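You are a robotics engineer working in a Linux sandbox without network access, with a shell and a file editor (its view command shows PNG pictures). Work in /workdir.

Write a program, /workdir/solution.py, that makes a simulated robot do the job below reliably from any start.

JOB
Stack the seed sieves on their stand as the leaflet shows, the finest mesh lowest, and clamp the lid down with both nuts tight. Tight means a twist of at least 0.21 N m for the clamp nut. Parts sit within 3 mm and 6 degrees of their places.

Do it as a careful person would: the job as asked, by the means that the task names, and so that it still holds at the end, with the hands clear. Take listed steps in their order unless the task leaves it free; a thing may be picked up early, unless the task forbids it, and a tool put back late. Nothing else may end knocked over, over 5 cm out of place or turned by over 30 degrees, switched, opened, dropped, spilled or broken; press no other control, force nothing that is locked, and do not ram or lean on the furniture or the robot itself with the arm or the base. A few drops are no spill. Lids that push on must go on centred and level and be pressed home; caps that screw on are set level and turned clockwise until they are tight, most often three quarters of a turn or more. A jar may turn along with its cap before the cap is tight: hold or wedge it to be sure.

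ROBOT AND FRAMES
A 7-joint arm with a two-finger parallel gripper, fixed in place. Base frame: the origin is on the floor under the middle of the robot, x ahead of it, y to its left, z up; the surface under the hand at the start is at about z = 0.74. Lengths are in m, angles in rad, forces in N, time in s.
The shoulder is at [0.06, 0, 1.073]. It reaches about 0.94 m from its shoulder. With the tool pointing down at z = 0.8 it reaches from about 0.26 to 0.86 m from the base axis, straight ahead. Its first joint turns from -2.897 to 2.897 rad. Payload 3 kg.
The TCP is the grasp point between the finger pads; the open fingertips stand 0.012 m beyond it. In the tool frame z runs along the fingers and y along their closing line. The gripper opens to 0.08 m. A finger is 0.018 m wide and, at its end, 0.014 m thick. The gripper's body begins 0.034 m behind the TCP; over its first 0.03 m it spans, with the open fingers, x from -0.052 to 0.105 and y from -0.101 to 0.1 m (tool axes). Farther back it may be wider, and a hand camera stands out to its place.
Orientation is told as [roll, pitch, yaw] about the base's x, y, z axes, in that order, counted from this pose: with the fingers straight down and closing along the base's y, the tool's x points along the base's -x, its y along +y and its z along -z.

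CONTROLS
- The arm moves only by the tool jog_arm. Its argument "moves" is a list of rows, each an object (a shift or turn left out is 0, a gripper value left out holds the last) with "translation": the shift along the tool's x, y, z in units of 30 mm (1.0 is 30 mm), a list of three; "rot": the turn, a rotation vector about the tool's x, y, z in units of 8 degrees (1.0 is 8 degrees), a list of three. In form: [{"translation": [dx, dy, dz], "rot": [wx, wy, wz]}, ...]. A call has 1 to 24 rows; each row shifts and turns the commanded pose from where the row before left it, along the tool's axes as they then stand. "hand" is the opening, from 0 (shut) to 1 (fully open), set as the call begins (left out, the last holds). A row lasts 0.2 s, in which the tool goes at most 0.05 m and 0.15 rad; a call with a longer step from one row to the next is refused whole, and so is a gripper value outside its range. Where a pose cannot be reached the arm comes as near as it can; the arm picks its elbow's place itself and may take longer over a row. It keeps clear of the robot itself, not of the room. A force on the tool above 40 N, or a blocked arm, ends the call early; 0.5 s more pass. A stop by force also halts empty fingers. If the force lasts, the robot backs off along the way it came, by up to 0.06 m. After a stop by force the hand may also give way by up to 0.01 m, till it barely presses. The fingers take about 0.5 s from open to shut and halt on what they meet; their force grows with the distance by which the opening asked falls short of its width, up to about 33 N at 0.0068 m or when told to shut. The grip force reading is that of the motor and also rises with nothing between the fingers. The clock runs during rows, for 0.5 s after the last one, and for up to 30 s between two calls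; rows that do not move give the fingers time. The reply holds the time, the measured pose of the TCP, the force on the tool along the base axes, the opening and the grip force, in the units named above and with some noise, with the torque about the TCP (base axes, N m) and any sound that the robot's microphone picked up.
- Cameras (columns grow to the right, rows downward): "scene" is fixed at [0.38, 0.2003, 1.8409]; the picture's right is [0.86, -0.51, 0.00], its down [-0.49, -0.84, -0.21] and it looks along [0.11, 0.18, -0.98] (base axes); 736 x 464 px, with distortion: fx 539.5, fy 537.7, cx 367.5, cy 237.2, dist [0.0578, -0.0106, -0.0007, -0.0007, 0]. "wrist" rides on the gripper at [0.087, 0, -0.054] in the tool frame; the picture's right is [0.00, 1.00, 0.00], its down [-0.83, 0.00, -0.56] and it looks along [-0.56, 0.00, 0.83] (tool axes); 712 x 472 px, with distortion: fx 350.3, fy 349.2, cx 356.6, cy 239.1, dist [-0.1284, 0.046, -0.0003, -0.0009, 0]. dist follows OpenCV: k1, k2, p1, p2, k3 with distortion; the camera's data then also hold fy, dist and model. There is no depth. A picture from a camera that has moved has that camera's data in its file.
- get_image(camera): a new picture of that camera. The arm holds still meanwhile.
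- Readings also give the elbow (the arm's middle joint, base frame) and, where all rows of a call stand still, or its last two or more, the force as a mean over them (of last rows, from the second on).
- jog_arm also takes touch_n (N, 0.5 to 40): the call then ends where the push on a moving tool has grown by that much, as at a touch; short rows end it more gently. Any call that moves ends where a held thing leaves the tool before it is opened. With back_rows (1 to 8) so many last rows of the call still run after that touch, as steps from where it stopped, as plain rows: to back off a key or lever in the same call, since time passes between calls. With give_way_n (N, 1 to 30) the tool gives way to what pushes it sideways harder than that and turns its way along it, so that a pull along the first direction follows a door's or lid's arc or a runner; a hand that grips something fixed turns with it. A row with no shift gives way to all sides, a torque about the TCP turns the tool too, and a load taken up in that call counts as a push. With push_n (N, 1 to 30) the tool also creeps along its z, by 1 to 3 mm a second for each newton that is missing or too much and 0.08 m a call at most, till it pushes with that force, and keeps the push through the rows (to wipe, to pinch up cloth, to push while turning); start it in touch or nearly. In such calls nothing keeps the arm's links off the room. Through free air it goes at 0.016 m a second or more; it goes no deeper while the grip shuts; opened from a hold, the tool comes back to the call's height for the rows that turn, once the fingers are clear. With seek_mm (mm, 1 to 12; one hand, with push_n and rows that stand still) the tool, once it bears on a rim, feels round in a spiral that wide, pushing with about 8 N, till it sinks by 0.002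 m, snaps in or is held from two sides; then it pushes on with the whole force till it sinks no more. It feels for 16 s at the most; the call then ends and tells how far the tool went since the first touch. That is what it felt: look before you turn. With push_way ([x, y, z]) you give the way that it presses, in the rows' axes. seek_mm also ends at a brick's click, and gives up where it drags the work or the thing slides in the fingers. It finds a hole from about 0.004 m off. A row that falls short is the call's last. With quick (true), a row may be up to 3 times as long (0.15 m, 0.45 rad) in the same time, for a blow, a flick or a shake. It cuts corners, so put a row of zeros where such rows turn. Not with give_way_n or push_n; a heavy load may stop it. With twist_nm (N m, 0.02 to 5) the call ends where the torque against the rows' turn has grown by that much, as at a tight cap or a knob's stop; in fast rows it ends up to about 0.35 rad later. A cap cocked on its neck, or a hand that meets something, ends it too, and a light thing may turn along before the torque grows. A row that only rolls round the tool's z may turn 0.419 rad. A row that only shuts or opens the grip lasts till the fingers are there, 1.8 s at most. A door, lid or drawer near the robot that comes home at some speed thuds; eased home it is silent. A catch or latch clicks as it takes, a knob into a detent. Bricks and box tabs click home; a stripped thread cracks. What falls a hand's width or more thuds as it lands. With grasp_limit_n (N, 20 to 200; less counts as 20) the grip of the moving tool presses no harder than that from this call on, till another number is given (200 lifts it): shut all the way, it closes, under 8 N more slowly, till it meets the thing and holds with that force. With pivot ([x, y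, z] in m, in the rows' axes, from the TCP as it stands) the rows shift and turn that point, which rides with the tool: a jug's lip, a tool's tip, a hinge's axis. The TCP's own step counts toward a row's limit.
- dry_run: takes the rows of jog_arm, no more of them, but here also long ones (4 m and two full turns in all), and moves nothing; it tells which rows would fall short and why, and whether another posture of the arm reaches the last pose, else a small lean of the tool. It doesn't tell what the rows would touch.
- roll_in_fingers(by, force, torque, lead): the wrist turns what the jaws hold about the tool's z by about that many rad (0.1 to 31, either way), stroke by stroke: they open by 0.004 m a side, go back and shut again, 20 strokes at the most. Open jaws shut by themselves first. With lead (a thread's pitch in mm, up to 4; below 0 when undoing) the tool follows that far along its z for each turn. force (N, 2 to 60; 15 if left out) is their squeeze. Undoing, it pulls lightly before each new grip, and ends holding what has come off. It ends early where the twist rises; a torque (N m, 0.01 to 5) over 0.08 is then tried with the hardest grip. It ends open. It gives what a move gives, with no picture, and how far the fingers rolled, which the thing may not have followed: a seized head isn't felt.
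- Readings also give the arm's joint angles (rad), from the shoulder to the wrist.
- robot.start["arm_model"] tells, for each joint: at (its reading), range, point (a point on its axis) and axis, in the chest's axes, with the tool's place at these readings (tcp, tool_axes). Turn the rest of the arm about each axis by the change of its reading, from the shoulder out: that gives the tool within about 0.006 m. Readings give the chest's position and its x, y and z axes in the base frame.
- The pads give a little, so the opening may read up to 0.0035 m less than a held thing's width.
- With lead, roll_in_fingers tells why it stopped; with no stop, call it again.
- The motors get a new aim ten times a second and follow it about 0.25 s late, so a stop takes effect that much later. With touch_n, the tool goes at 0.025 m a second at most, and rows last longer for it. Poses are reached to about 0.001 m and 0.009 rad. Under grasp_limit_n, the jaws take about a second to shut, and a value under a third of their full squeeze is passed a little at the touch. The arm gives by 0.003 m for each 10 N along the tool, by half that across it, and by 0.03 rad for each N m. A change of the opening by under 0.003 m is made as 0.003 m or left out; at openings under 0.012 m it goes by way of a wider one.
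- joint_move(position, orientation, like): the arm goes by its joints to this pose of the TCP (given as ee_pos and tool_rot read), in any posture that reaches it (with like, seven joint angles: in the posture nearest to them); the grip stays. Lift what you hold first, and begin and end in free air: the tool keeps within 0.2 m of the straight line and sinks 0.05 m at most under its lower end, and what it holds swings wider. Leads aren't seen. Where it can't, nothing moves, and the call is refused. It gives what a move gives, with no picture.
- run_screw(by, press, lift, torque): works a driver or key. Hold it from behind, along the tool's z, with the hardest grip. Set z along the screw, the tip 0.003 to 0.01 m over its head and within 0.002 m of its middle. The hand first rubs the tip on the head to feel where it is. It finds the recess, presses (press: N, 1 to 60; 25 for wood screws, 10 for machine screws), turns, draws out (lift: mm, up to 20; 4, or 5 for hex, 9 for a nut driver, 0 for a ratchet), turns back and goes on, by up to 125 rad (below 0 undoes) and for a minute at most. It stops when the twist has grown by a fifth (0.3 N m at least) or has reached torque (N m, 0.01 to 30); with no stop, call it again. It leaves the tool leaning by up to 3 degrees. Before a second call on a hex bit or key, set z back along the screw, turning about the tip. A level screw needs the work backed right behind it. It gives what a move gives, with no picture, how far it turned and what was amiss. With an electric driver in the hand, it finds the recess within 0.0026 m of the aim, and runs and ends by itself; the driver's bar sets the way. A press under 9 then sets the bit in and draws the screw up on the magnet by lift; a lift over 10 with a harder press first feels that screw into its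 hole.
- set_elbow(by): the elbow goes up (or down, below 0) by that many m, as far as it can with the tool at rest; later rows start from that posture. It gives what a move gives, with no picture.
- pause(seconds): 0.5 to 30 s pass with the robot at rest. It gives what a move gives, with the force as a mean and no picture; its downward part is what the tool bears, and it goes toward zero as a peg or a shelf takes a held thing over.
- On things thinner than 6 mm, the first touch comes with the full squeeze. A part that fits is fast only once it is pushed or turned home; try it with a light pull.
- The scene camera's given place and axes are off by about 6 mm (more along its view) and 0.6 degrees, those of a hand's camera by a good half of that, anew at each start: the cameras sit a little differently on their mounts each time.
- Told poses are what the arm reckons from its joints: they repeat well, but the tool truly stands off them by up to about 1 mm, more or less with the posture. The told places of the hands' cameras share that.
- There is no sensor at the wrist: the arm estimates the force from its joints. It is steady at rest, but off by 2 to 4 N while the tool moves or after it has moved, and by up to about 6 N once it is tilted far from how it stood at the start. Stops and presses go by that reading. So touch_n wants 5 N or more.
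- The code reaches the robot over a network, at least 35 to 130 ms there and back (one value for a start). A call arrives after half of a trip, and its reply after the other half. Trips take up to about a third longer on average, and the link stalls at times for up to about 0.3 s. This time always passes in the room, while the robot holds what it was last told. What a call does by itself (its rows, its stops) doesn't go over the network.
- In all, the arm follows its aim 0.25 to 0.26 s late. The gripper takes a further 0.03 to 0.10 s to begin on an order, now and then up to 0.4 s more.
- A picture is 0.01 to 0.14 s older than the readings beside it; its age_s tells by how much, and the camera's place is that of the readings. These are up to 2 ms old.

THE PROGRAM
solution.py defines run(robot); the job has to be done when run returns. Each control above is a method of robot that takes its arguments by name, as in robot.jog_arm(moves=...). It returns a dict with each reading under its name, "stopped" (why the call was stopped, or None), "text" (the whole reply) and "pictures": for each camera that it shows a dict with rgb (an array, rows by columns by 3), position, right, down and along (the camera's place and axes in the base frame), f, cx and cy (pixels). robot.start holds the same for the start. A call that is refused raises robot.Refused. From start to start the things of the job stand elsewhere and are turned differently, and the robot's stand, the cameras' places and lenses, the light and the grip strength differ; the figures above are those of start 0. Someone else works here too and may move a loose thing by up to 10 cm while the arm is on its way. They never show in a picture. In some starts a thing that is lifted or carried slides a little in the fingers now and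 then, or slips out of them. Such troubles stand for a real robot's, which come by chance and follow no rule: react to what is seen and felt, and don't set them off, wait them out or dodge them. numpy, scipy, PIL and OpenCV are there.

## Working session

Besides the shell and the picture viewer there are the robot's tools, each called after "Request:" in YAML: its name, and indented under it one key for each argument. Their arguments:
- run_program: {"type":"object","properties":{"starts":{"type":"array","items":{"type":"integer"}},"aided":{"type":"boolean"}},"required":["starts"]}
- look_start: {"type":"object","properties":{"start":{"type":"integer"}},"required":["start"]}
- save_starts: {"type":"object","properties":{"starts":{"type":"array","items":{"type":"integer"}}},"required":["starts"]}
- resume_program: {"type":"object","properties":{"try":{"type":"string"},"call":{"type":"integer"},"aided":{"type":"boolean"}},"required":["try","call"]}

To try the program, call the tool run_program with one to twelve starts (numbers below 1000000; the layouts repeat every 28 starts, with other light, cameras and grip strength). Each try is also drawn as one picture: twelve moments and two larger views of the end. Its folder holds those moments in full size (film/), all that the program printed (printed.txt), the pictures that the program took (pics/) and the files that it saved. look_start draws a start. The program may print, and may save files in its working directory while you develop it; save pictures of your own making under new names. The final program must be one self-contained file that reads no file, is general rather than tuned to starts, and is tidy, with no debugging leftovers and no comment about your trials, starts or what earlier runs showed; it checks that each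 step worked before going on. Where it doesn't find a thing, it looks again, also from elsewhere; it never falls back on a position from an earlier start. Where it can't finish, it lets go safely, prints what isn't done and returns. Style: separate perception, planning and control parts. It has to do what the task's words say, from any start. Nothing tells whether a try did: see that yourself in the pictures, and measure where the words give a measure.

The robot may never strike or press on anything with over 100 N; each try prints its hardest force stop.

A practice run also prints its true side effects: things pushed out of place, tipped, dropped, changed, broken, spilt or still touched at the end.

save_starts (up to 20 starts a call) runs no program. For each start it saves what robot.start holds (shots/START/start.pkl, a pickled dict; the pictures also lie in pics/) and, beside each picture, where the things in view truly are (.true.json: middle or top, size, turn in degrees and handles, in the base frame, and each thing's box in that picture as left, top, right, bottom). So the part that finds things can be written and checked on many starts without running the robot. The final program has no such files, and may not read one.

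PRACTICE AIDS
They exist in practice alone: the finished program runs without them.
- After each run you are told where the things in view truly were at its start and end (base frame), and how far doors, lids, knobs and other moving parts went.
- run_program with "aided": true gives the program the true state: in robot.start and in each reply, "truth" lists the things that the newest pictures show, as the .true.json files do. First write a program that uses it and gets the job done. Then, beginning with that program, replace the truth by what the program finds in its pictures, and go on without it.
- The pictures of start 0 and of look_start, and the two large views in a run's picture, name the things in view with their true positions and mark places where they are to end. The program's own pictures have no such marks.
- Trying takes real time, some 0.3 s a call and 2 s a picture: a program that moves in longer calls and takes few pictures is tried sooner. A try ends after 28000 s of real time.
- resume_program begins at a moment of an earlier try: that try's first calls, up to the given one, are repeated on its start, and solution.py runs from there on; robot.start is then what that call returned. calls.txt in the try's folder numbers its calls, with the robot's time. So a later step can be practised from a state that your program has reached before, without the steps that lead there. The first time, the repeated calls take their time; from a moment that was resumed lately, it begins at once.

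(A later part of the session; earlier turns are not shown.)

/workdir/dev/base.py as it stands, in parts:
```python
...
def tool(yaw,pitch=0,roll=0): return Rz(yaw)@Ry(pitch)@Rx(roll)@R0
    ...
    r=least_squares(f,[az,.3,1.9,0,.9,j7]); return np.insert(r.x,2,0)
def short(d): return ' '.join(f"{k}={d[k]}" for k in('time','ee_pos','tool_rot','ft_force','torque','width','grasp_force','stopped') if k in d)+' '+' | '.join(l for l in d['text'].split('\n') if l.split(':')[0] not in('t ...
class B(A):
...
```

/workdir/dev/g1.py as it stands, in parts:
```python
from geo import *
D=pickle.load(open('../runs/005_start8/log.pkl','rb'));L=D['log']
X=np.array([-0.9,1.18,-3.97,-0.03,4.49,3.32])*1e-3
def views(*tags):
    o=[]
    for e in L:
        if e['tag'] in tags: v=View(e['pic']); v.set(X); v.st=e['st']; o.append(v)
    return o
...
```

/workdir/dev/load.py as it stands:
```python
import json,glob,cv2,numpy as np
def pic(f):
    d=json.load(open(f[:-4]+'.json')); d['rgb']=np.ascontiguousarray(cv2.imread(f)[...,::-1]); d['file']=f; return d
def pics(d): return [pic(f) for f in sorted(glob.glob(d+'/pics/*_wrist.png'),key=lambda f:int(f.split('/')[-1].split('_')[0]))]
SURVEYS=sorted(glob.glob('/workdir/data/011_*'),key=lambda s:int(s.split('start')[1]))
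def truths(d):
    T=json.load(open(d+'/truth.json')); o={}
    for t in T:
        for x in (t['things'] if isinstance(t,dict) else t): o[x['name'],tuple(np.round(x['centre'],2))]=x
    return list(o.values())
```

```bash
mkdir -p /workdir/src && cd /workdir/src && cat > a_geometry.py <<'E'
"""Stack the seed sieves on their stand, finest mesh lowest, and clamp the lid down.

Lengths are in metres, angles in radians, forces in newtons.  The file has five parts:
geometry, the shapes of the things, perception, planning and control.
"""
from dataclasses import dataclass, replace
from functools import cached_property
from itertools import combinations, product

import cv2
import numpy as np
from scipy.optimize import least_squares
from scipy.spatial.transform import Rotation

# ======================================================================================
# Geometry
# ======================================================================================

UP = np.array([0.0, 0.0, 1.0])
TOOL_DOWN = np.diag([-1.0, 1.0, -1.0])


def turn(vector):
    """Rotation matrix (or matrices) of a rotation vector (or vectors)."""
    return Rotation.from_rotvec(vector).as_matrix()


def turn_vector(matrix):
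    return Rotation.from_matrix(matrix).as_rotvec()


def heading(angle):
    """Level unit vector at this angle from the base's x."""
    return np.array([np.cos(angle), np.sin(angle), 0.0])


def wrap(angle, middle=0.0, period=2 * np.pi):
    """The same angle, within half a period of `middle`."""
    return (angle - middle + period / 2) % period - period / 2 + middle


def length(vectors):
    return np.linalg.norm(vectors, axis=-1)


def unit(vectors):
    return vectors / np.maximum(length(vectors), 1e-12)[..., None]


def swing(start, end):
    """Rotation vector of the shortest turn from one unit vector to another."""
    axis = np.cross(start, end)
    return unit(axis) * np.arctan2(length(axis), start @ end)


class Pose:
    """A rigid frame: origin `p`, axes in the columns of `R`."""

    def __init__(self, p=(0, 0, 0), R=np.eye(3)):
        self.p, self.R = np.array(p, float), np.array(R, float)

    def __matmul__(self, other):
        return Pose(self.out(other.p), self.R @ other.R)

    def inverse(self):
        return Pose(-self.p @ self.R, self.R.T)

    def out(self, points):
        return np.asarray(points) @ self.R.T + self.p

    def into(self, points):
        return (np.asarray(points) - self.p) @ self.R

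    def shifted(self, by):
        return Pose(self.p + by, self.R)

    def at_height(self, z):
        return Pose([*self.p[:2], z], self.R)

    @property
    def yaw(self):
        return np.arctan2(self.R[1, 0], self.R[0, 0])

    @property
    def tilt(self):
        return np.arccos(np.clip(self.R[2, 2], -1, 1))


def upright(point, yaw=0.0):
    return Pose(point, turn(UP * yaw))


E
cat > b_shapes.py <<'E'
# ======================================================================================
# Shapes of the things
# ======================================================================================

def line(start, end, count):
    """Edge samples along a straight line: rows of a point and the edge's direction."""
    start, span = np.array(start, float), np.subtract(end, start)
    steps = (np.arange(count)[:, None] + 0.5) / count
    return np.hstack([start + steps * span, np.tile(unit(span), (count, 1))])


def circle(centre, radius, z):
    """Edge samples round a level circle."""
    angle = np.linspace(0, 2 * np.pi, int(20 + 1800 * radius), endpoint=False)
    cos, sin, zero = np.cos(angle), np.sin(angle), 0 * angle
    return np.column_stack([centre[0] + radius * cos, centre[1] + radius * sin, zero + z, -sin, cos, zero])


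class Prism:
    """An upright solid, round (`radius`) or oblong (`half`), with holes given as (x, radius)."""

    SKIN = 0.0001

    def __init__(self, bottom, top, radius=None, half=None, at=(0, 0), holes=()):
        self.bottom, self.top, self.radius = bottom, top, radius
        self.at = np.array(at, float)
        self.half = np.array(half or (radius, radius))
        self.holes = [(self.at + (x, 0), bore) for x, bore in holes]

    def outline(self, z):
        if self.radius:
            return circle(self.at, self.radius, z)
        corners = self.at + self.half * [(1, 1), (-1, 1), (-1, -1), (1, -1)]
        return np.vstack([line([*a, z], [*b, z], int(np.clip(length(b - a) / 0.004, 2, 50)))
                          for a, b in zip(corners, np.roll(corners, -1, 0))])

    def edges(self, eye):
        parts = [self.outline(z) for z in (self.bottom, self.top)]
        parts += [circle(*hole, z) for hole in self.holes for z in (self.bottom, self.top)]
        away = eye[:2] - self.at
        count = int((self.top - self.bottom) / 0.003)
        if self.radius and count and length(away) > self.radius:
            for side in (-1, 1):
                angle = np.arctan2(away[1], away[0]) + side * np.arccos(self.radius / length(away))
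                foot = self.at + self.radius * heading(angle)[:2]
                parts.append(line([*foot, self.bottom], [*foot, self.top], count))
        return np.vstack(parts)

    def hides(self, eye, points):
        """Which of the points does this solid screen from the eye?"""
        rays = eye - points + 1e-12
        low = (np.r_[self.at - self.half, self.bottom] + self.SKIN - points) / rays
        high = (np.r_[self.at + self.half, self.top] - self.SKIN - points) / rays
        enter, leave = np.minimum(low, high).max(1).clip(0, None), np.maximum(low, high).min(1).clip(None, 1)
        flat, way = points[:, :2], rays[:, :2]
        if self.radius:
            speed = (way ** 2).sum(1)
            nearest = ((self.at - flat) * way).sum(1) / speed
            miss = length(flat + nearest[:, None] * way - self.at)
            chord = np.sqrt(((self.radius - self.SKIN) ** 2 - miss ** 2).clip(0, None) / speed)
            enter, leave = np.maximum(enter, nearest - chord), np.minimum(leave, nearest + chord)
        hidden = enter < leave
        for centre, bore in self.holes:
            hidden &= np.maximum(*(length(flat + t[:, None] * way - centre) for t in (enter, leave))) > bore + self.SKIN
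        return hidden

    def surface(self):
        levels = np.linspace(self.bottom, self.top, 2 + int((self.top - self.bottom) / 0.015))
        return np.vstack([self.outline(z)[::3 if self.radius else 1, :3] for z in levels])


class Wire:
    """Straight edges that hide nothing, given as pairs of ends."""

    def __init__(self, *segments):
        self.samples = np.vstack([line(*segment, 20) for segment in segments])

    def edges(self, eye):
        return self.samples

    def hides(self, eye, points):
        return np.zeros(len(points), bool)


class Tent(Wire):
    """A folded card that stands on two long edges; its printed side faces its -y."""

    def __init__(self, half_width, half_depth, height):
        self.size = np.array([half_width, half_depth, height])
        corners = self.size * [(-1, -1, 0), (1, -1, 0), (1, 0, 1), (-1, 0, 1)]
        super().__init__(*zip(corners, np.roll(corners, -1, 0)))

    def hides(self, eye, points):
        eye, points = eye / self.size, points / self.size
        depth, eye_depth = 1 + points[:, 1] - points[:, 2], 1 + eye[1] - eye[2]
        meet = points + (depth / (depth - eye_depth + 1e-12))[:, None] * (eye - points)
        return (depth > 0.01) & (eye_depth < 0) & (abs(meet[:, 0]) < 1) & (meet[:, 2] < 1)

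    def surface(self):
        grid = product(np.linspace(-1, 1, 18), np.linspace(0, 1, 12), (-1, 1))
        return self.size * [(x, side * (1 - z), z) for x, z, side in grid if side < 0 or abs(x) == 1]


@dataclass(frozen=True, eq=False)
class Kind:
    """A sort of thing.  Its origin is the middle of its underside."""
    name: str
    solids: tuple
    colour: tuple = None   # in a picture that is balanced on the table's wood
    grip: float = 0.0      # width of the place by which it is held

    @cached_property
    def surface(self):
        return np.vstack([solid.surface() for solid in self.solids])

    @cached_property
    def height(self):
        return self.surface[:, 2].max()

    @cached_property
    def radius(self):
        return length(self.surface[:, :2]).max()


@dataclass(eq=False)
class Body:
    kind: Kind
    pose: Pose
    match: float = 0.0     # how well its edges agree with the pictures, up to 1

    def hides(self, eye, points):
        eye, points = self.pose.into(eye), self.pose.into(points)
        return np.any([solid.hides(eye, points) for solid in self.kind.solids], 0)

    @property
    def surface(self):
        return self.pose.out(self.kind.surface)


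TABLE_Z = 0.740
TRAY_FLOOR, TRAY_RIM = 0.005, 0.009
POST_X, SHOULDER_Z, STUD_TOP = 0.066, 0.187, 0.213
BASE_TOP, STACK_PITCH = 0.016, 0.024
WALL_RADIUS = 0.0365


def sieve_kind(name, colour):
    wall = Prism(0.006, 0.030, 0.038, holes=[(0, 0.035)])
    return Kind(name, (wall, Prism(0, 0.006, 0.034, holes=[(0, 0.0305)])), colour, 0.0036)


def tray_kind(name, half_length, half_width, fittings=()):
    rims = [Prism(0, TRAY_RIM, half=(half_length, 0.003), at=(0, s * (half_width - 0.003))) for s in (-1, 1)]
    rims += [Prism(0, TRAY_RIM, half=(0.003, half_width), at=(s * (half_length - 0.003), 0)) for s in (-1, 1)]
    return Kind(name, (*rims, *fittings))


STAND = Kind('stand', (
    Prism(0, BASE_TOP, half=(0.080, 0.055)),
    Prism(BASE_TOP, 0.022, 0.040, holes=[(0, 0.0346)]),
    *(Prism(BASE_TOP, SHOULDER_Z, 0.007, at=(x, 0)) for x in (-POST_X, POST_X)),
    *(Prism(SHOULDER_Z, STUD_TOP, 0.004, at=(x, 0)) for x in (-POST_X, POST_X))))
SIEVES = (sieve_kind('catch pan', (120, 120, 120)),
          sieve_kind('blue sieve', (30, 55, 110)),
          sieve_kind('green sieve', (35, 90, 50)),
          sieve_kind('yellow sieve', (160, 135, 40)),
          sieve_kind('orange sieve', (150, 80, 30)),
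          sieve_kind('red sieve', (120, 35, 35)))
LID = Kind('lid', (Prism(0.006, 0.009, 0.038), Prism(0, 0.006, 0.034), Prism(0.009, 0.027, 0.011)), (120, 120, 120), 0.021)
BAR = Kind('clamp bar', (Prism(0, 0.010, half=(0.081, 0.012), holes=[(-POST_X, 0.0047), (POST_X, 0.0047)]),), (40, 40, 40), 0.0235)
WASHER = Kind('washer', (Prism(0, 0.002, 0.011, holes=[(0, 0.0042)]),), (120, 120, 120), 0.021)
NUT = Kind('nut', (Prism(0, 0.015, 0.014, holes=[(0, 0.004)]),), (30, 30, 30), 0.0262)
LEAFLET = Kind('leaflet', (Tent(0.21, 0.0965, 0.265),))
SIEVE_TRAY = tray_kind('sieve tray', 0.16, 0.11)
PARTS_TRAY = tray_kind('parts tray', 0.165, 0.12)


def fingers(opening):
    """The two fingers in the tool frame, as far as they screen the camera."""
    solids = []
    for side in (-1, 1):
        solids += [Prism(-0.008, 0.0128, half=(0.0098, 0.0078), at=(0, side * (opening / 2 + 0.0072))),
                   Prism(-0.045, -0.005, half=(0.012, 0.013), at=(0, side * (opening / 2 + 0.019)))]
    return Kind('fingers', tuple(solids))


E
cd /workdir && python - <<'E'
import sys; sys.path.insert(0,'dev')
from load import *
for x in truths(SURVEYS[0]): print(x)
import pickle
D=pickle.load(open('runs/005_start8/log.pkl','rb'))
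import os; os.makedirs('data/005/pics',exist_ok=True)
for i,e in enumerate(D['log']):
    print(i,e['tag'],e['st']['ee_pos'],e['st']['tool_rot'],e['st']['width'])
E
ls runs/005_start8/pics | head -5; cp runs/005_start8/pics/* data/005/pics/; ls data/005/pics/*wrist.png | wc -l; mkdir -p data/004; cp -r runs/004_start0/pics data/004/
```

```text
{'name': 'sieve stand', 'centre': [0.648, 0.171, 0.846], 'size': [0.16, 0.11, 0.213], 'yaw': -82.0, 'tilt': 0, 'foot_top_z': [0.74, 0.953]}
{'name': 'catch pan', 'centre': [0.7, 0.398, 0.76], 'size': [0.077, 0.077, 0.03], 'yaw': -80.0, 'tilt': 0, 'foot_top_z': [0.745, 0.775]}
{'name': 'blue sieve', 'centre': [0.554, 0.585, 0.76], 'size': [0.077, 0.077, 0.03], 'yaw': -80.0, 'tilt': 0, 'foot_top_z': [0.745, 0.775]}
{'name': 'green sieve', 'centre': [0.681, 0.501, 0.76], 'size': [0.077, 0.077, 0.03], 'yaw': -80.0, 'tilt': 0, 'foot_top_z': [0.745, 0.775]}
{'name': 'yellow sieve', 'centre': [0.592, 0.378, 0.76], 'size': [0.077, 0.077, 0.03], 'yaw': -80.0, 'tilt': 0, 'foot_top_z': [0.745, 0.775]}
{'name': 'orange sieve', 'centre': [0.662, 0.605, 0.76], 'size': [0.077, 0.077, 0.03], 'yaw': -80.0, 'tilt': 0, 'foot_top_z': [0.745, 0.775]}
{'name': 'red sieve', 'centre': [0.573, 0.481, 0.76], 'size': [0.077, 0.077, 0.03], 'yaw': -80.0, 'tilt': 0, 'foot_top_z': [0.745, 0.775]}
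{'name': 'sieve lid', 'centre': [0.744, 0.02, 0.758], 'size': [0.076, 0.076, 0.027], 'yaw': -45.0, 'tilt': 0, 'foot_top_z': [0.745, 0.772]}
{'name': 'clamp bar', 'centre': [0.706, -0.147, 0.758], 'size': [0.162, 0.024, 0.01], 'yaw': -79.0, 'tilt': 0, 'foot_top_z': [0.753, 0.763]}
{'name': 'steel washer', 'centre': [0.786, -0.141, 0.754], 'size': [0.022, 0.022, 0.002], 'yaw': -79.0, 'tilt': 0, 'foot_top_z': [0.753, 0.755]}
{'name': 'steel washer', 'centre': [0.798, -0.2, 0.754], 'size': [0.022, 0.022, 0.002], 'yaw': -79.0, 'tilt': 0, 'foot_top_z': [0.753, 0.755]}
{'name': 'clamp nut', 'centre': [0.835, -0.07, 0.752], 'size': [0.028, 0.028, 0.015], 'yaw': -81.0, 'tilt': 0, 'foot_top_z': [0.745, 0.76]}
{'name': 'clamp nut', 'centre': [0.894, -0.185, 0.752], 'size': [0.028, 0.028, 0.015], 'yaw': -176.0, 'tilt': 0, 'foot_top_z': [0.745, 0.76]}
{'name': 'clamp parts tray', 'centre': [0.77, -0.084, 0.746], 'size': [0.33, 0.24, 0.013], 'yaw': -79.0, 'tilt': 0, 'foot_top_z': [0.74, 0.753]}
{'name': 'sieve leaflet', 'centre': [0.961, 0.241, 0.873], 'size': [0.42, 0.193, 0.265], 'yaw': -78.0, 'tilt': 0, 'foot_top_z': [0.74, 1.005]}
{'name': 'sieve tray', 'centre': [0.627, 0.491, 0.744], 'size': [0.33, 0.24, 0.009], 'yaw': -80.0, 'tilt': 0, 'foot_top_z': [0.74, 0.749]}
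0 hand [0.4198, 0.2001, 1.1494] [0.0, 0.0, -1.22] 0.0799
1 hand [0.4201, 0.2003, 1.1497] [0.0, 0.002, -0.437] 0.0799
2 hand [0.4196, 0.2001, 1.1498] [0.0, 0.003, 0.347] 0.0799
3 hand [0.42, 0.2003, 1.1495] [0.002, 0.0, 1.136] 0.0799
4 hand [0.42, 0.2003, 1.1497] [0.002, 0.002, 1.923] 0.0799
5 hand [0.4202, 0.2007, 1.1493] [0.002, 0.0, 2.705] 0.0799
6 hand [0.4199, 0.2002, 1.1491] [0.002, 0.0, -2.791] 0.0799
7 stand [0.5976, 0.2073, 0.9798] [0.002, -0.002, -2.962] 0.0799
8 stand [0.5976, 0.2072, 0.9798] [0.002, -0.003, 2.709] 0.0799
9 stand [0.5977, 0.2075, 0.9797] [0.003, 0.0, 1.923] 0.0799
10 stand [0.5981, 0.207, 0.9793] [0.0, -0.003, 1.14] 0.0799
11 stand [0.5981, 0.2071, 0.9798] [0.002, 0.0, 0.351] 0.0799
12 stand [0.5979, 0.2068, 0.9794] [0.002, -0.002, -0.434] 0.0799
13 stand [0.598, 0.2073, 0.9798] [0.0, -0.002, -1.22] 0.0799
14 high [0.5981, 0.2067, 1.1199] [0.002, -0.004, 0.348] 0.0799
15 finger [0.5981, 0.2067, 1.1199] [0.002, -0.004, 0.348] 0.0598
16 finger [0.5981, 0.2067, 1.1199] [0.002, -0.004, 0.348] 0.0401
17 finger [0.5981, 0.2067, 1.1199] [0.002, -0.004, 0.348] 0.0201
18 finger [0.5981, 0.2067, 1.1199] [0.002, -0.004, 0.348] 0.0
19 finger [0.5981, 0.2067, 1.1199] [0.002, -0.004, 0.348] 0.0799
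20 roll [0.5638, 0.3009, 1.0497] [-0.402, 0.0, 0.351] 0.0799
21 roll [0.6323, 0.1136, 1.0503] [0.398, 0.003, 0.349] 0.0799
22 pitch [0.6447, 0.2246, 1.0499] [0.004, 0.499, 0.351] 0.0799
23 pitch [0.4851, 0.1659, 1.0] [0.0, -0.403, 0.353] 0.0799
24 side [0.5228, 0.1796, 0.9505] [0.002, -0.899, 0.348] 0.0799
25 tray [0.5424, 0.505, 1.0006] [0.0, -0.002, 0.351] 0.0799
26 tray [0.5414, 0.5056, 0.8605] [-0.003, 0.0, -0.7] 0.0799
27 tray [0.5412, 0.5058, 0.8599] [0.004, 0.002, 0.351] 0.0799
28 tray [0.5417, 0.5062, 0.8603] [0.004, 0.002, 1.396] 0.0799
29 tray [0.5414, 0.5063, 0.8597] [0.002, 0.001, 2.444] 0.0799
30 tray [0.5417, 0.5059, 0.8602] [0.0, 0.002, -2.791] 0.0799
31 tray [0.5413, 0.5056, 1.0002] [-0.004, -0.002, 1.852] 0.0799
32 tray2 [0.746, -0.0575, 1.0004] [-0.002, 0.0, 1.852] 0.0799
33 tray2 [0.7463, -0.0579, 0.8406] [0.002, 0.0, 2.967] 0.0799
34 tray2 [0.7459, -0.0573, 0.8404] [0.0, 0.002, 1.918] 0.0799
35 tray2 [0.746, -0.0572, 0.8405] [0.0, -0.002, 0.876] 0.0799
36 tray2 [0.7459, -0.0578, 0.8406] [0.003, 0.002, -0.174] 0.0799
37 tray2 [0.7462, -0.0576, 0.8405] [-0.002, -0.002, -1.216] 0.0799
000_scene.json
000_scene.png
000_wrist.json
000_wrist.png
005_scene.json
32
```

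```bash
cd /workdir/src && python - <<'E'
s=open('b_shapes.py').read()
s=s.replace("SIEVE_TRAY = tray_kind('sieve tray', 0.16, 0.11)","SIEVE_TRAY = tray_kind('sieve tray', 0.165, 0.12)")
open('b_shapes.py','w').write(s)
E
cat > c_view.py <<'E'
# ======================================================================================
# Perception
# ======================================================================================

TOLD_MOUNT = Pose([0.08546, 0.00006, -0.05339], Rotation.from_euler('xyz', [-34.23, -0.02, 89.98], degrees=True).as_matrix())


def sample(image, pixels, how=cv2.INTER_LINEAR):
    """The image's values at these (column, row) places; zero outside it."""
    grid = np.nan_to_num(pixels).clip(-9, 9999).astype(np.float32)
    values = cv2.remap(image, grid.reshape(-1, grid.shape[-2], 2), None, how)
    return values.reshape(grid.shape[:-1] + image.shape[2:])


class Camera:
    """What calibration finds out about the wrist camera: its true mount and its colour gains."""

    def __init__(self):
        self.mount = TOLD_MOUNT
        self.gains = np.ones(3, np.float32)


class View:
    """One wrist picture, freed of distortion, with the tool's pose and the fingers at that time."""

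    PAD = np.array([40, 24])

    def __init__(self, picture, camera, opening):
        rgb = np.asarray(picture['rgb'], np.float32)
        lens = np.array([[picture['f'], 0, picture['cx']], [0, picture.get('fy', picture['f']), picture['cy']], [0, 0, 1]])
        padded = lens.copy()
        padded[:2, 2] += self.PAD
        size = tuple(int(n) for n in rgb.shape[1::-1] + 2 * self.PAD)
        maps = cv2.initUndistortRectifyMap(lens, np.array(picture.get('dist', np.zeros(5))), None, padded, size, cv2.CV_32FC1)
        self.image = cv2.remap(rgb, *maps, cv2.INTER_CUBIC, borderMode=cv2.BORDER_REPLICATE)
        self.inside = cv2.remap(np.pad(np.ones(np.subtract(rgb.shape[:2], 6), np.float32), 3), *maps, cv2.INTER_NEAREST)
        self.focal, self.centre = padded.diagonal()[:2], padded[:2, 2]
        axes = np.column_stack([picture['right'], picture['down'], picture['along']])
        self.tool = Pose(picture['position'], turn(turn_vector(axes))) @ TOLD_MOUNT.inverse()
        self.camera = camera
        self.fingers = Body(fingers(opening), self.tool)

    @property
    def eye(self):
        return self.tool @ self.camera.mount

    def project(self, points):
        local = self.eye.into(points)
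        return local[..., :2] / local[..., 2:].clip(1e-3, None) * self.focal + self.centre

    def rays(self, pixels):
        flat = (np.asarray(pixels) - self.centre) / self.focal
        return unit(np.concatenate([flat, np.ones_like(flat[..., :1])], -1)) @ self.eye.R.T

    def sees(self, points, screens=()):
        """Which points are in the picture and not behind one of the bodies in `screens`?"""
        seen, eye = sample(self.inside, self.project(points)) > 0.99, self.eye.p
        for body in screens:
            seen &= ~body.hides(eye, points)
        return seen

    def colours(self, points):
        return sample(self.smooth, self.project(points)) * self.camera.gains

    def edge_pixels(self, points, directions):
        """Where edge samples fall in the picture, and the edges' normals there."""
        pixels = self.project(points)
        along = unit(self.project(points + 1e-4 * directions) - pixels)
        return pixels, along[..., ::-1] * (-1, 1)

    @cached_property
    def smooth(self):
        return cv2.GaussianBlur(self.image, (0, 0), 0.7)

    @cached_property
    def edge_field(self):
        """For each pixel, cosine and sine of twice the edge normal's angle, times the edge's clarity."""
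        soft = cv2.GaussianBlur(self.image, (0, 0), 0.9)
        gx, gy = (cv2.Sobel(soft, cv2.CV_32F, *order, scale=1 / 8) for order in ((1, 0), (0, 1)))
        field = np.dstack([(gx * gx - gy * gy).mean(2), (2 * gx * gy).mean(2)])
        slope = np.sqrt(length(field))
        crest = slope / (cv2.dilate(slope, np.ones((3, 3))) + 1e-6)
        clarity = crest * slope / (slope + 1.0 + 0.015 * soft.mean(2)) * self.inside
        return (unit(field) * clarity[..., None]).astype(np.float32)

    def agreement(self, pixels, normals):
        """From -1 to 1: is there an edge with this normal at this pixel?"""
        field = sample(self.edge_field, pixels)
        nx, ny = normals[..., 0], normals[..., 1]
        return field[..., 0] * (nx * nx - ny * ny) + field[..., 1] * 2 * nx * ny

    def nearest_edges(self, pixels, normals, reach):
        """The picture's own edge within `reach` pixels along each normal, and a weight for it."""
        steps = np.arange(-reach - 0.75, reach + 0.8, 0.25)
        across = pixels[:, None] + steps[:, None] * normals[:, None]
        along = normals[:, None, ::-1] * (-1, 1)
        profile = np.mean([sample(self.smooth, across + k * along, cv2.INTER_CUBIC) for k in (-1.5, 0, 1.5)], 0)
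        slope = length(profile[:, 4:] - profile[:, :-4]) / np.sqrt(3)
        slope = cv2.GaussianBlur(slope, (5, 1), 1.2, borderType=cv2.BORDER_REPLICATE)
        left, mid, right = slope[:, :-2], slope[:, 1:-1], slope[:, 2:]
        steps = steps[3:-3]
        peaks = mid * (mid > left) * (mid >= right)
        best = np.arange(len(peaks)), (peaks / (1 + (steps / reach) ** 2)).argmax(1)
        bend = np.minimum(left[best] - 2 * mid[best] + right[best], -1e-6)
        offset = steps[best[1]] + (0.125 * (left[best] - right[best]) / bend).clip(-0.2, 0.2)
        return pixels + offset[:, None] * normals, peaks[best] ** 2 / (peaks[best] ** 2 + 16)


def visible_edges(body, view, screens):
    """The body's edge samples, in its own frame, that this view shows."""
    eye = body.pose.into(view.eye.p)
    edges = np.vstack([solid.edges(eye) for solid in body.kind.solids])
    screens = [body, *screens] + ([] if body.kind is PADS else [view.fingers])
    return edges[view.sees(body.pose.out(edges[:, :3]), screens)]


def posed_edges(view, edges, p, R):
    """Pixels and normals of a body's edge samples, for one pose or a stack of poses."""
    turned = np.swapaxes(R, -1, -2)
    return view.edge_pixels(edges[:, :3] @ turned + p[..., None, :], edges[:, 3:] @ turned)


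def fit(body, views, spread, screens=(), frame=None, tries=1500):
    """The body in the nearby pose at which its edges lie best on those of the pictures.

    `spread` says how far off its pose may be: three shifts and three turns, along and about the axes
    of `frame` (the base's axes through the body's middle, if left out).  A random search finds the
    right edges; least squares then puts the model on them.
    """
    spread = np.array(spread, float)
    free = spread > 0
    frame = frame or Pose(body.pose.out(UP * body.kind.height / 2))

    def poses(x):
        change = np.zeros(x.shape[:-1] + (6,))
        change[..., free] = x * spread[free]
        rotation = turn(change[..., 3:] @ frame.R.T)
        return frame.p + rotation @ (body.pose.p - frame.p) + change[..., :3] @ frame.R.T, rotation @ body.pose.R

    def shown(x):
        moved = Body(body.kind, Pose(*poses(x)))
        pairs = [(view, visible_edges(moved, view, screens)) for view in views]
        return [pair for pair in pairs if len(pair[1]) >= 12]

    def match(x, pairs):
        scores = [view.agreement(*posed_edges(view, edges, *poses(x))) for view, edges in pairs]
        return np.concatenate(scores, -1).mean(-1) if scores else np.zeros(x.shape[:-1])

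    def misses(x, found):
        pose = Pose(*poses(x))
        return np.concatenate([((view.project(pose.out(points)) - pixels) * normals).sum(1)
                               for view, points, normals, pixels, _ in found])

    x = np.zeros(free.sum())
    random = np.random.default_rng(0)
    for scale, count in ((1, tries), (0.4, tries // 2), (0.15, tries // 4), (0.05, tries // 8)):
        trials = np.vstack([x, x + scale * random.standard_normal((count, len(x)))])
        thinned = [(view, edges[::1 + len(edges) // 150]) for view, edges in shown(x)]
        x = trials[np.argmax(match(trials, thinned) - 0.004 * (trials ** 2).sum(1))]
    for reach in (3.0, 2.5, 2.0, 1.5, 1.5):
        found = []
        for view, edges in shown(x):
            pixels, normals = posed_edges(view, edges, *poses(x))
            found.append((view, edges[:, :3], normals, *view.nearest_edges(pixels, normals, reach)))
        if not found:
            break
        clarity = np.concatenate([entry[-1] for entry in found])
        for _ in range(3):
            miss = misses(x, found)
            slopes = np.column_stack([(misses(x + step, found) - miss) * 1e3 for step in np.eye(len(x)) / 1e3])
            weight = clarity / (1 + (3 * miss / reach) ** 2) * 400 / max(len(miss), 60)
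            normal = slopes.T @ (slopes * weight[:, None]) + np.eye(len(x))
            x = x - np.linalg.solve(normal, slopes.T @ (weight * miss) + x)
    return Body(body.kind, Pose(*poses(x)), float(match(x, shown(x))))


E
cd ../dev && cat > lib.py <<'E'
import glob,sys,pickle,time
exec(compile(''.join(open(f).read() for f in sorted(glob.glob('/workdir/src/*.py'))),'/workdir/all.py','exec'))
open('/workdir/all.py','w').write(''.join(open(f).read() for f in sorted(glob.glob('/workdir/src/*.py'))))
from load import *
np.set_printoptions(suppress=True,linewidth=200)
def tile(view,bodies,screens=(),size=400,label='',gain=1.,box=None):
    P=[]
    for b in bodies:
        e=visible_edges(b,view,[s for s in screens if s is not b]); P.append(view.project(b.pose.out(e[:,:3])))
    A=np.vstack(P) if box is None else np.array(box,float)
    if len(A)<2: A=np.array([[0,0],[792,520.]])
    lo=A.min(0)-8;hi=A.max(0)+8;k=size/(hi-lo).max(); lo=(lo+hi)/2-size/2/k
    im=cv2.warpAffine(view.image[...,::-1],np.array([[k,0,-lo[0]*k],[0,k,-lo[1]*k]]),(size,size),flags=cv2.INTER_CUBIC)
    im=(255*(im.clip(0,255)/255)**(1/gain)).astype('u1').copy()
    for p,c in zip(P,[(0,255,0),(0,0,255),(255,255,0),(255,0,255)]*9):
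        for u in (p-lo)*k:
            if 0<=u[0]<size-1 and 0<=u[1]<size-1: im[int(u[1]):int(u[1])+2,int(u[0]):int(u[0])+2]=c
    cv2.putText(im,label,(3,12),0,.42,(0,255,255),1); return im
def sheet(T,cols=4,out='/workdir/v/m.png'):
    T=list(T)
    while len(T)%cols: T.append(T[0]*0)
    cv2.imwrite(out,np.vstack([np.hstack(T[i:i+cols]) for i in range(0,len(T),cols)]))
def mm(x): return np.round(np.asarray(x)*1e3,1)
E
cat > pad1.py <<'E'
import lib
from lib import *
D=pickle.load(open('../runs/005_start8/log.pkl','rb'));L=D['log']
cam=Camera(); X=np.array([-0.9,1.18,-3.97,-0.03,4.49,3.32])*1e-3
cam.mount=TOLD_MOUNT@Pose(X[:3],turn(X[3:]))
def segs(p,w):
    o=[]
    for s in(-1,1):
        y=lambda d:s*(w/2+d)+p['dy']; a=p['a']+p['dx']; b=-p['a']+p['dx']
        o+=[([a,y(.002),p['zt']],[a,y(.007),p['zt']]),([a,y(p['y1']),p['zt']-.002],[a,y(p['y1b']),p['zb']+.002]),([a-.002,y(p['y2']),p['zb']],[b+.002,y(p['y2']),p['zb']]),([b,y(.001),p['zb']],[b,y(.007),p['zb']])]
    return o
p=dict(a=.0088,zt=.011,zb=-.006,y1=.0095,y1b=.0095,y2=.009,dx=0,dy=0)
V=[(View(L[i]['pic'],cam,L[i]['st']['width']),L[i]['st']['width']) for i in(0,2,4,14,15,16,17,18)]
def edges(p,w): return np.vstack([line(*s,20) for s in segs(p,w)])
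free=['zt','zb','y1','y1b','y2','dx','dy','a']
for r in(6,4,2,1.5):
    F=[]
    for v,w in V:
        px,n=posed_edges(v,edges(p,w),v.tool.p,v.tool.R); F.append((n,*v.nearest_edges(px,n,r)))
    def res(x):
        q={**p,**dict(zip(free,x))}
        return np.concatenate([((v.project(v.tool.out(edges(q,w)[:,:3]))-px)*n).sum(1)*k for (v,w),(n,px,k) in zip(V,F)])
    s=least_squares(res,[p[k] for k in free],loss='cauchy',f_scale=r/4,x_scale=1e-3); p.update(zip(free,s.x))
    print({k:round(p[k]*1e3,2) for k in p},np.median(abs(s.fun)))
print(np.median(s.fun.reshape(len(V),8,20),2).round(2))
T=[]
for v,w in V[3:7]:
    lib.PADS=Kind('p',(Wire(*segs(p,w)),)); T.append(tile(v,[Body(lib.PADS,v.tool)],size=700,gain=1.5)[170:530])
sheet(T,2)
E
python pad1.py
```

```text
{'a': np.float64(8.89), 'zt': np.float64(8.81), 'zb': np.float64(-5.72), 'y1': np.float64(8.69), 'y1b': np.float64(8.76), 'y2': np.float64(7.92), 'dx': np.float64(1.03), 'dy': np.float64(-0.06)} 0.4067322869814706
{'a': np.float64(8.54), 'zt': np.float64(9.23), 'zb': np.float64(-5.76), 'y1': np.float64(9.0), 'y1b': np.float64(9.08), 'y2': np.float64(7.83), 'dx': np.float64(0.78), 'dy': np.float64(-0.06)} 0.23556769875372635
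{'a': np.float64(8.43), 'zt': np.float64(9.54), 'zb': np.float64(-5.69), 'y1': np.float64(9.2), 'y1b': np.float64(9.25), 'y2': np.float64(7.9), 'dx': np.float64(0.52), 'dy': np.float64(-0.06)} 0.14616473555692866
{'a': np.float64(8.39), 'zt': np.float64(9.55), 'zb': np.float64(-5.72), 'y1': np.float64(9.21), 'y1b': np.float64(9.26), 'y2': np.float64(7.88), 'dx': np.float64(0.54), 'dy': np.float64(-0.06)} 0.128027015623132
[[ 0.   -0.01  0.    0.17  0.04  0.   -0.    0.08]
 [-0.01 -0.    0.    0.03  0.    0.03 -0.    0.03]
 [ 0.    0.02  0.    0.11  0.03  0.    0.    0.07]
 [-0.16 -0.06  0.06 -0.34 -0.26 -0.16  0.03 -0.27]
 [-0.18 -0.24 -0.14 -0.27 -0.13  0.15  0.25 -0.23]
 [-0.06  0.3   0.16 -0.47  0.06 -0.03 -0.12 -0.48]
 [ 0.    0.13 -0.08  0.05 -0.05  0.16 -0.09 -0.18]
 [ 0.25  0.02 -0.17 -0.28 -0.05 -0.02  0.    0.07]]
```

View /workdir/v/m.png

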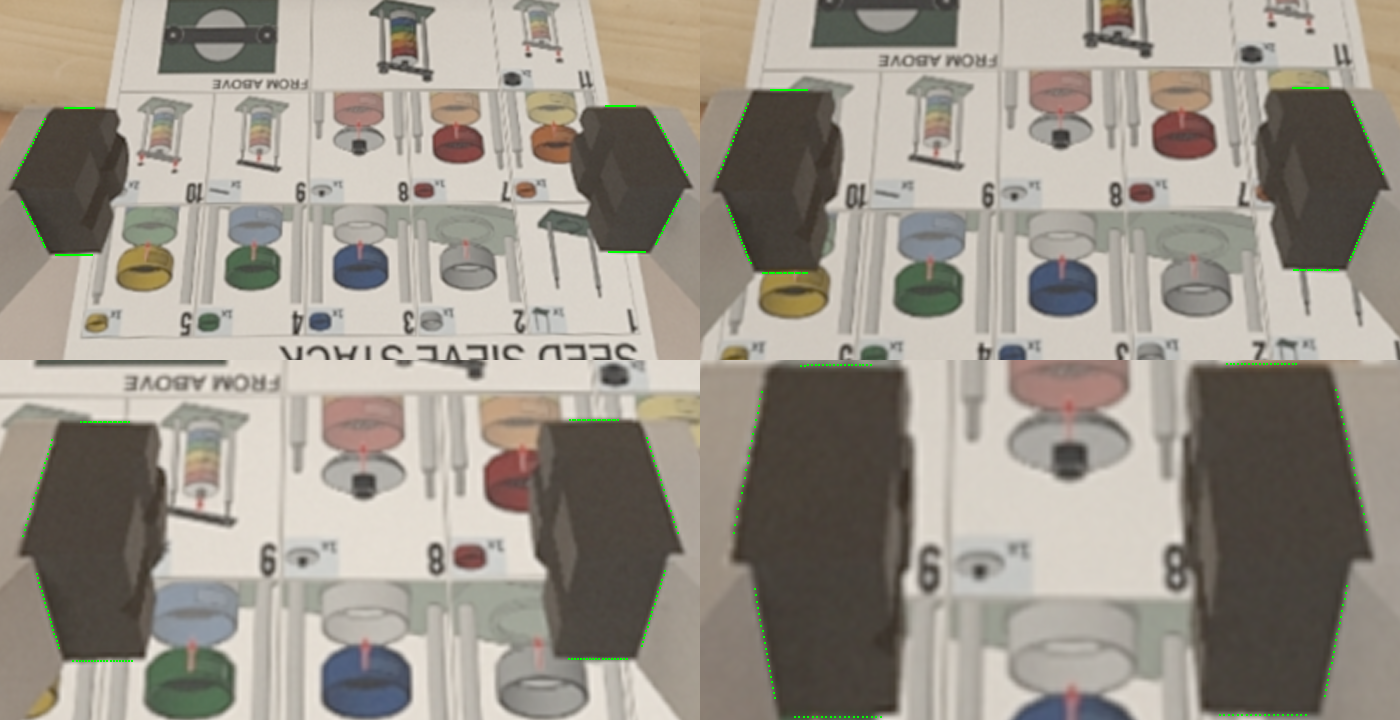

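```bash
cd /workdir/src && python - <<'E'
s=open('b_shapes.py').read()
s=s.replace('''

def fingers(opening):''','''PADS = Kind('edges of the open finger pads', tuple(Wire(*np.array([
    [(8.93, 42.0, 9.55), (8.93, 47.0, 9.55)], [(8.93, 49.21, 7.5), (8.93, 49.26, -3.7)],
    [(6.9, 47.88, -5.72), (-5.8, 47.88, -5.72)], [(-7.85, 41.0, -5.72), (-7.85, 47.0, -5.72)],
]) * (1, side, 1) / 1000) for side in (-1, 1)))


def fingers(opening):''').replace("0.12)\nPADS","0.12)\nPADS")
open('b_shapes.py','w').write(s)
E
grep -n -B2 PADS b_shapes.py
cat > d_calib.py <<'E'
def feature_pairs(views):
    """Pixels that look alike in two views: a list of (view, view, pixels, pixels)."""
    sift, found, pairs = cv2.SIFT_create(contrastThreshold=0.01), [], []
    for view in views:
        grey = cv2.cvtColor(view.image * view.camera.gains, cv2.COLOR_RGB2GRAY).clip(0, 255).astype(np.uint8)
        keys, looks = sift.detectAndCompute(grey, view.inside.astype(np.uint8))
        small = [i for i, key in enumerate(keys) if key.size < 8]
        if len(small) > 10:
            found.append((view, np.array([keys[i].pt for i in small]) - 0.25, looks[small]))
    for (first, pixels_a, looks_a), (second, pixels_b, looks_b) in combinations(found, 2):
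        alike = [(best.queryIdx, best.trainIdx) for best, other in cv2.BFMatcher().knnMatch(looks_a, looks_b, k=2)
                 if best.distance < 0.8 * other.distance]
        if alike and length(first.eye.p - second.eye.p) > 0.03:
            a, b = np.transpose(alike)
            pairs.append((first, second, pixels_a[a], pixels_b[b]))
    return pairs


def ray_gaps(first, second, pixels_a, pixels_b):
    """By how many pixels matching rays of two views miss each other."""
    base = unit(second.eye.p - first.eye.p)
    rays_b = second.rays(pixels_b)
    across_a, across_b = np.cross(base, first.rays(pixels_a)), np.cross(base, rays_b)
    return first.focal[0] * (across_a * rays_b).sum(1) / np.hypot(length(across_a), length(across_b))


def calibrate(camera, views):
    """Find the camera's true mount from pictures taken with the hand open; tell whether it worked.

    The finger pads give its place, and features seen in several pictures give its turn.
    """
    still = copy(views[0])
    still.image = np.mean([view.image for view in views], 0)
    for cached in ('smooth', 'edge_field'):
        vars(still).pop(cached, None)
    pairs = feature_pairs(views)

    def settle_on_pads(spread):
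        pads = fit(Body(PADS, still.tool), [still], spread, frame=still.tool, tries=6000)
        camera.mount = pads.pose.inverse() @ still.eye
        return pads.match

    def gaps(rotation, mount):
        camera.mount = Pose(R=turn(rotation)) @ mount
        misses = np.concatenate([ray_gaps(*pair) for pair in pairs] + [np.zeros(1)])
        return np.r_[misses, 50 * turn_vector(camera.mount.R @ TOLD_MOUNT.R.T)]

    camera.mount = TOLD_MOUNT
    settle_on_pads([0.004] * 3 + [0.005] * 3)
    for scale in (1.0, 0.35):
        mount = camera.mount
        gaps(least_squares(gaps, np.zeros(3), args=(mount,), loss='cauchy', f_scale=scale, x_scale=1e-3).x, mount)
    return settle_on_pads([0.0005] * 3 + [0] * 3) > 0.5


E
sed -i 's/^from dataclasses import/from copy import copy\nfrom dataclasses import/' a_geometry.py
cd ../dev && cat > cal2.py <<'E'
from lib import *
REF=pickle.load(open('cal1.pkl','rb')); out={}
for d in SURVEYS:
    cam=Camera(); V=[View(p,cam,.08) for p in pics(d)]
    print(d[-7:],'ref',mm(REF[d][3:]))
    for sub in (range(8),(0,1,2,5),(0,1,2,5,6)):
        t=time.time(); ok=calibrate(cam,[V[i] for i in sub]); e=TOLD_MOUNT.inverse()@cam.mount
        print('     ',ok,mm(e.p),mm(turn_vector(e.R)),round(time.time()-t,1)); out.setdefault(d,(cam.mount.p,cam.mount.R))
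pickle.dump(out,open('mounts.pkl','wb'))
E
python cal2.py
```

```text
174-SIEVE_TRAY = tray_kind('sieve tray', 0.165, 0.12)
175-PARTS_TRAY = tray_kind('parts tray', 0.165, 0.12)
176:PADS = Kind('edges of the open finger pads', tuple(Wire(*np.array([
_start1 ref [-5.3 10.6  3.6]
      True [-1.8 -1.3 -0.3] [-4.8 11.6  3.1] 1.5
      True [-2.  -1.3 -0.3] [-4.4 11.8 -0.4] 0.7
      True [-2.  -1.3 -0.3] [-4.3 12.4  1.4] 0.8
_start2 ref [ 0.  -7.2 -0.3]
      True [-3.9 -2.7  3.8] [-0.3 -5.7 -1. ] 3.7
      True [-4.1 -2.7  3.8] [ 0.1 -4.9 -2. ] 1.2
      True [-4.2 -2.7  3.8] [ 0.2 -4.4 -2.7] 1.7
_start4 ref [-0.3  2.4 -0.9]
      True [ 2.4 -1.   4.9] [-1.1  1.2 -0.6] 2.7
      True [ 2.4 -1.   4.9] [-1.2  1.3 -0.4] 1.0
      True [ 2.4 -1.   4.9] [-1.1  1.3 -0.4] 1.3
_start7 ref [ 0.8  0.8 -2.7]
      True [ 1.1 -1.4  5.2] [ 0.6  1.1 -2.8] 2.1
      True [ 1.  -1.5  5.2] [-0.7  0.8 -4.6] 0.9
      True [ 1.1 -1.5  5.2] [-1.1  1.  -3.6] 1.1
start13 ref [-4.1  2.9 -6.1]
      True [ 1.  -3.6  2.1] [-2.9  3.6 -6.1] 1.5
      True [ 0.8 -3.5  2.1] [-2.   5.3 -5.8] 0.7
      True [ 0.9 -3.6  2.1] [-2.3  4.4 -6.3] 0.9
start15 ref [ 3.8 -0.9 -3.6]
      True [ 0.7  0.7 -3.4] [ 3.7 -1.1 -3.1] 2.5
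      True [ 0.7  0.7 -3.4] [ 4.2 -0.5 -2.9] 1.0
      True [ 0.7  0.7 -3.5] [ 4.6 -0.6 -3.2] 1.3
start17 ref [-6.   2.2 -1.5]
      True [-2.4 -3.  -0.2] [-6.   4.1 -1.6] 1.5
      True [-3.1 -3.1 -0.2] [-5.2  7.5 -9.2] 0.7
      True [-2.4 -3.  -0.2] [-6.3  4.  -1.5] 0.8
start18 ref [-2.1  2.5  1.2]
      True [ 1.5 -1.8 -2.2] [-0.8  3.9 -0.2] 2.7
      True [ 1.6 -1.8 -2.2] [-0.2  2.8  0.3] 1.0
      True [ 1.7 -1.8 -2.2] [-0.7  3.1  2.3] 1.4
start20 ref [ 0.3 -4.4 -3.8]
      True [ 2.8 -0.8  2.6] [ 0.7 -2.8 -4.3] 1.9
      True [ 2.8 -0.8  2.6] [ 1.6 -3.2 -5.6] 0.8
      True [ 2.9 -0.8  2.6] [ 0.9 -3.4 -3.6] 1.0
start21 ref [ 0.7 -1.1 -0.4]
      True [ 1.5  2.4 -3.6] [-1. -2. -0.] 1.3
      True [ 1.4  2.5 -3.6] [-0.4 -2.1 -1.5] 0.6
      True [ 1.5  2.5 -3.6] [-0.3 -2.   0.1] 0.8
start23 ref [-2.7  1.  -7.5]
      True [-0.6 -0.2 -3.3] [-2.1  2.2 -7.8] 1.4
      True [-0.5 -0.2 -3.3] [-2.4  1.2 -7.2] 0.6
      True [-0.6 -0.2 -3.3] [-2.4  1.7 -7.3] 0.8
start24 ref [-1.4 -7.   2.4]
      True [-2.5 -2.5  5.1] [-0.6 -6.4  2.1] 3.9
      True [-2.7 -2.4  5.1] [ 0.4 -4.7  2.1] 1.3
      True [-2.7 -2.4  5.1] [ 0.5 -5.   0.8] 1.8
```

```bash
cd /workdir/dev && cat >> lib.py <<'E'
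NAMES={'sieve stand':STAND,'sieve lid':LID,'clamp bar':BAR,'steel washer':WASHER,'clamp nut':NUT,'clamp parts tray':PARTS_TRAY,'sieve tray':SIEVE_TRAY,'sieve leaflet':LEAFLET,**{k.name:k for k in SIEVES}}
def true_body(x):
    k=NAMES[x['name']]; b=Body(k,upright([*x['centre'][:2],x['foot_top_z'][0] if not x['tilt'] else x['centre'][2]-k.height/2],np.radians(x['yaw']))); b.tilt=x['tilt']; return b
def survey(d):
    cam=Camera(); cam.mount=Pose(*pickle.load(open('/workdir/dev/mounts.pkl','rb'))[d])
    return [View(p,cam,.08) for p in pics(d)],[true_body(x) for x in truths(d)]
E
cat > t1.py <<'E'
from lib import *
T=[]
for d in SURVEYS:
    V,B=survey(d); st=B[0]
    g=np.array([(x,y,0) for x in np.linspace(-.3,.3,30) for y in np.linspace(-.2,-.07,10)]); g=st.pose.out(g)
    w=[np.median(v.colours(g[v.sees(g)]),0) for v in V if v.sees(g).sum()>30]
    print(d[-7:],'wood',np.median(w,0).round(),np.std(w,0).round(),[np.median(v.image[:300].reshape(-1,3),0).round() for v in V[:2]])
    if d[-2:] in('13',):
      for b in B:
        f=fit(b,V,[.002,.002,.002,0,0,.02*(b.kind in(STAND,BAR,LEAFLET,PARTS_TRAY,SIEVE_TRAY))],[o for o in B if o is not b and o.kind in (STAND,LEAFLET)])
        print('   ',b.kind.name,mm(f.pose.p-b.pose.p),round(f.match,2))
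        v=max(V,key=lambda v:len(visible_edges(f,v,[]))**3/length(v.eye.p-f.pose.p))
        T.append(tile(v,[f],size=380,label=b.kind.name,gain=1.3))
sheet(T)
E
python t1.py
```

```text
_start1 wood [196. 180. 153.] [12. 11. 10.] [array([214., 196., 166.], dtype=float32), array([175., 165., 150.], dtype=float32)]
_start2 wood [185. 159. 131.] [9. 8. 7.] [array([186., 162., 137.], dtype=float32), array([168., 159., 142.], dtype=float32)]
_start4 wood [177. 144.  98.] [8. 8. 7.] [array([161., 130.,  92.], dtype=float32), array([161., 137., 102.], dtype=float32)]
_start7 wood [165. 148. 114.] [8. 8. 7.] [array([170., 153., 118.], dtype=float32), array([130., 130., 109.], dtype=float32)]
start13 wood [141. 123.  92.] [12. 11.  9.] [array([122., 106.,  86.], dtype=float32), array([113., 108.,  88.], dtype=float32)]
    stand [ 0.3  0.3 -1.4] 0.48
    catch pan [0.1 0.2 0.5] 0.46
    blue sieve [ 0.8 -0.3 -0.1] 0.52
    green sieve [ 0.  -0.4  0.1] 0.47
    yellow sieve [ 0.4  0.5 -0.1] 0.6
    orange sieve [ 0.2  0.2 -0.1] 0.53
    red sieve [-0.  -0.  -1.2] 0.53
    lid [ 1.4  0.3 -1.1] 0.61
    clamp bar [ 0.4 -0.4 -0.7] 0.57
    washer [ 0.8 -0.7 -0.5] 0.42
    washer [ 1.1 -0.7 -0.6] 0.41
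    nut [ 0.7 -0.3 -0.2] 0.59
    nut [ 0.9  0.3 -2.1] 0.35
    parts tray [-0.8  0.1  1.4] 0.48
    leaflet [ 0.7 -0.4  5.1] 0.49
    sieve tray [ 0.2 -0.7  0.8] 0.48
start15 wood [184. 167. 137.] [26. 19. 11.] [array([197., 178., 151.], dtype=float32), array([163., 167., 150.], dtype=float32)]
start17 wood [177. 149. 113.] [18. 15. 10.] [array([145., 130., 108.], dtype=float32), array([129., 123., 104.], dtype=float32)]
start18 wood [124. 109.  89.] [11.  9.  7.] [array([125., 112.,  92.], dtype=float32), array([124., 115., 100.], dtype=float32)]
start20 wood [161. 142. 113.] [10.  9.  7.] [array([128., 115., 100.], dtype=float32), array([131., 123., 107.], dtype=float32)]
start21 wood [175. 150. 114.] [23. 16.  9.] [array([156., 123.,  98.], dtype=float32), array([138., 133., 110.], dtype=float32)]
start23 wood [152. 136. 111.] [16. 14. 12.] [array([134., 122., 107.], dtype=float32), array([132., 122., 104.], dtype=float32)]
start24 wood [158. 134. 101.] [9. 9. 6.] [array([155., 135., 108.], dtype=float32), array([141., 126., 102.], dtype=float32)]
```

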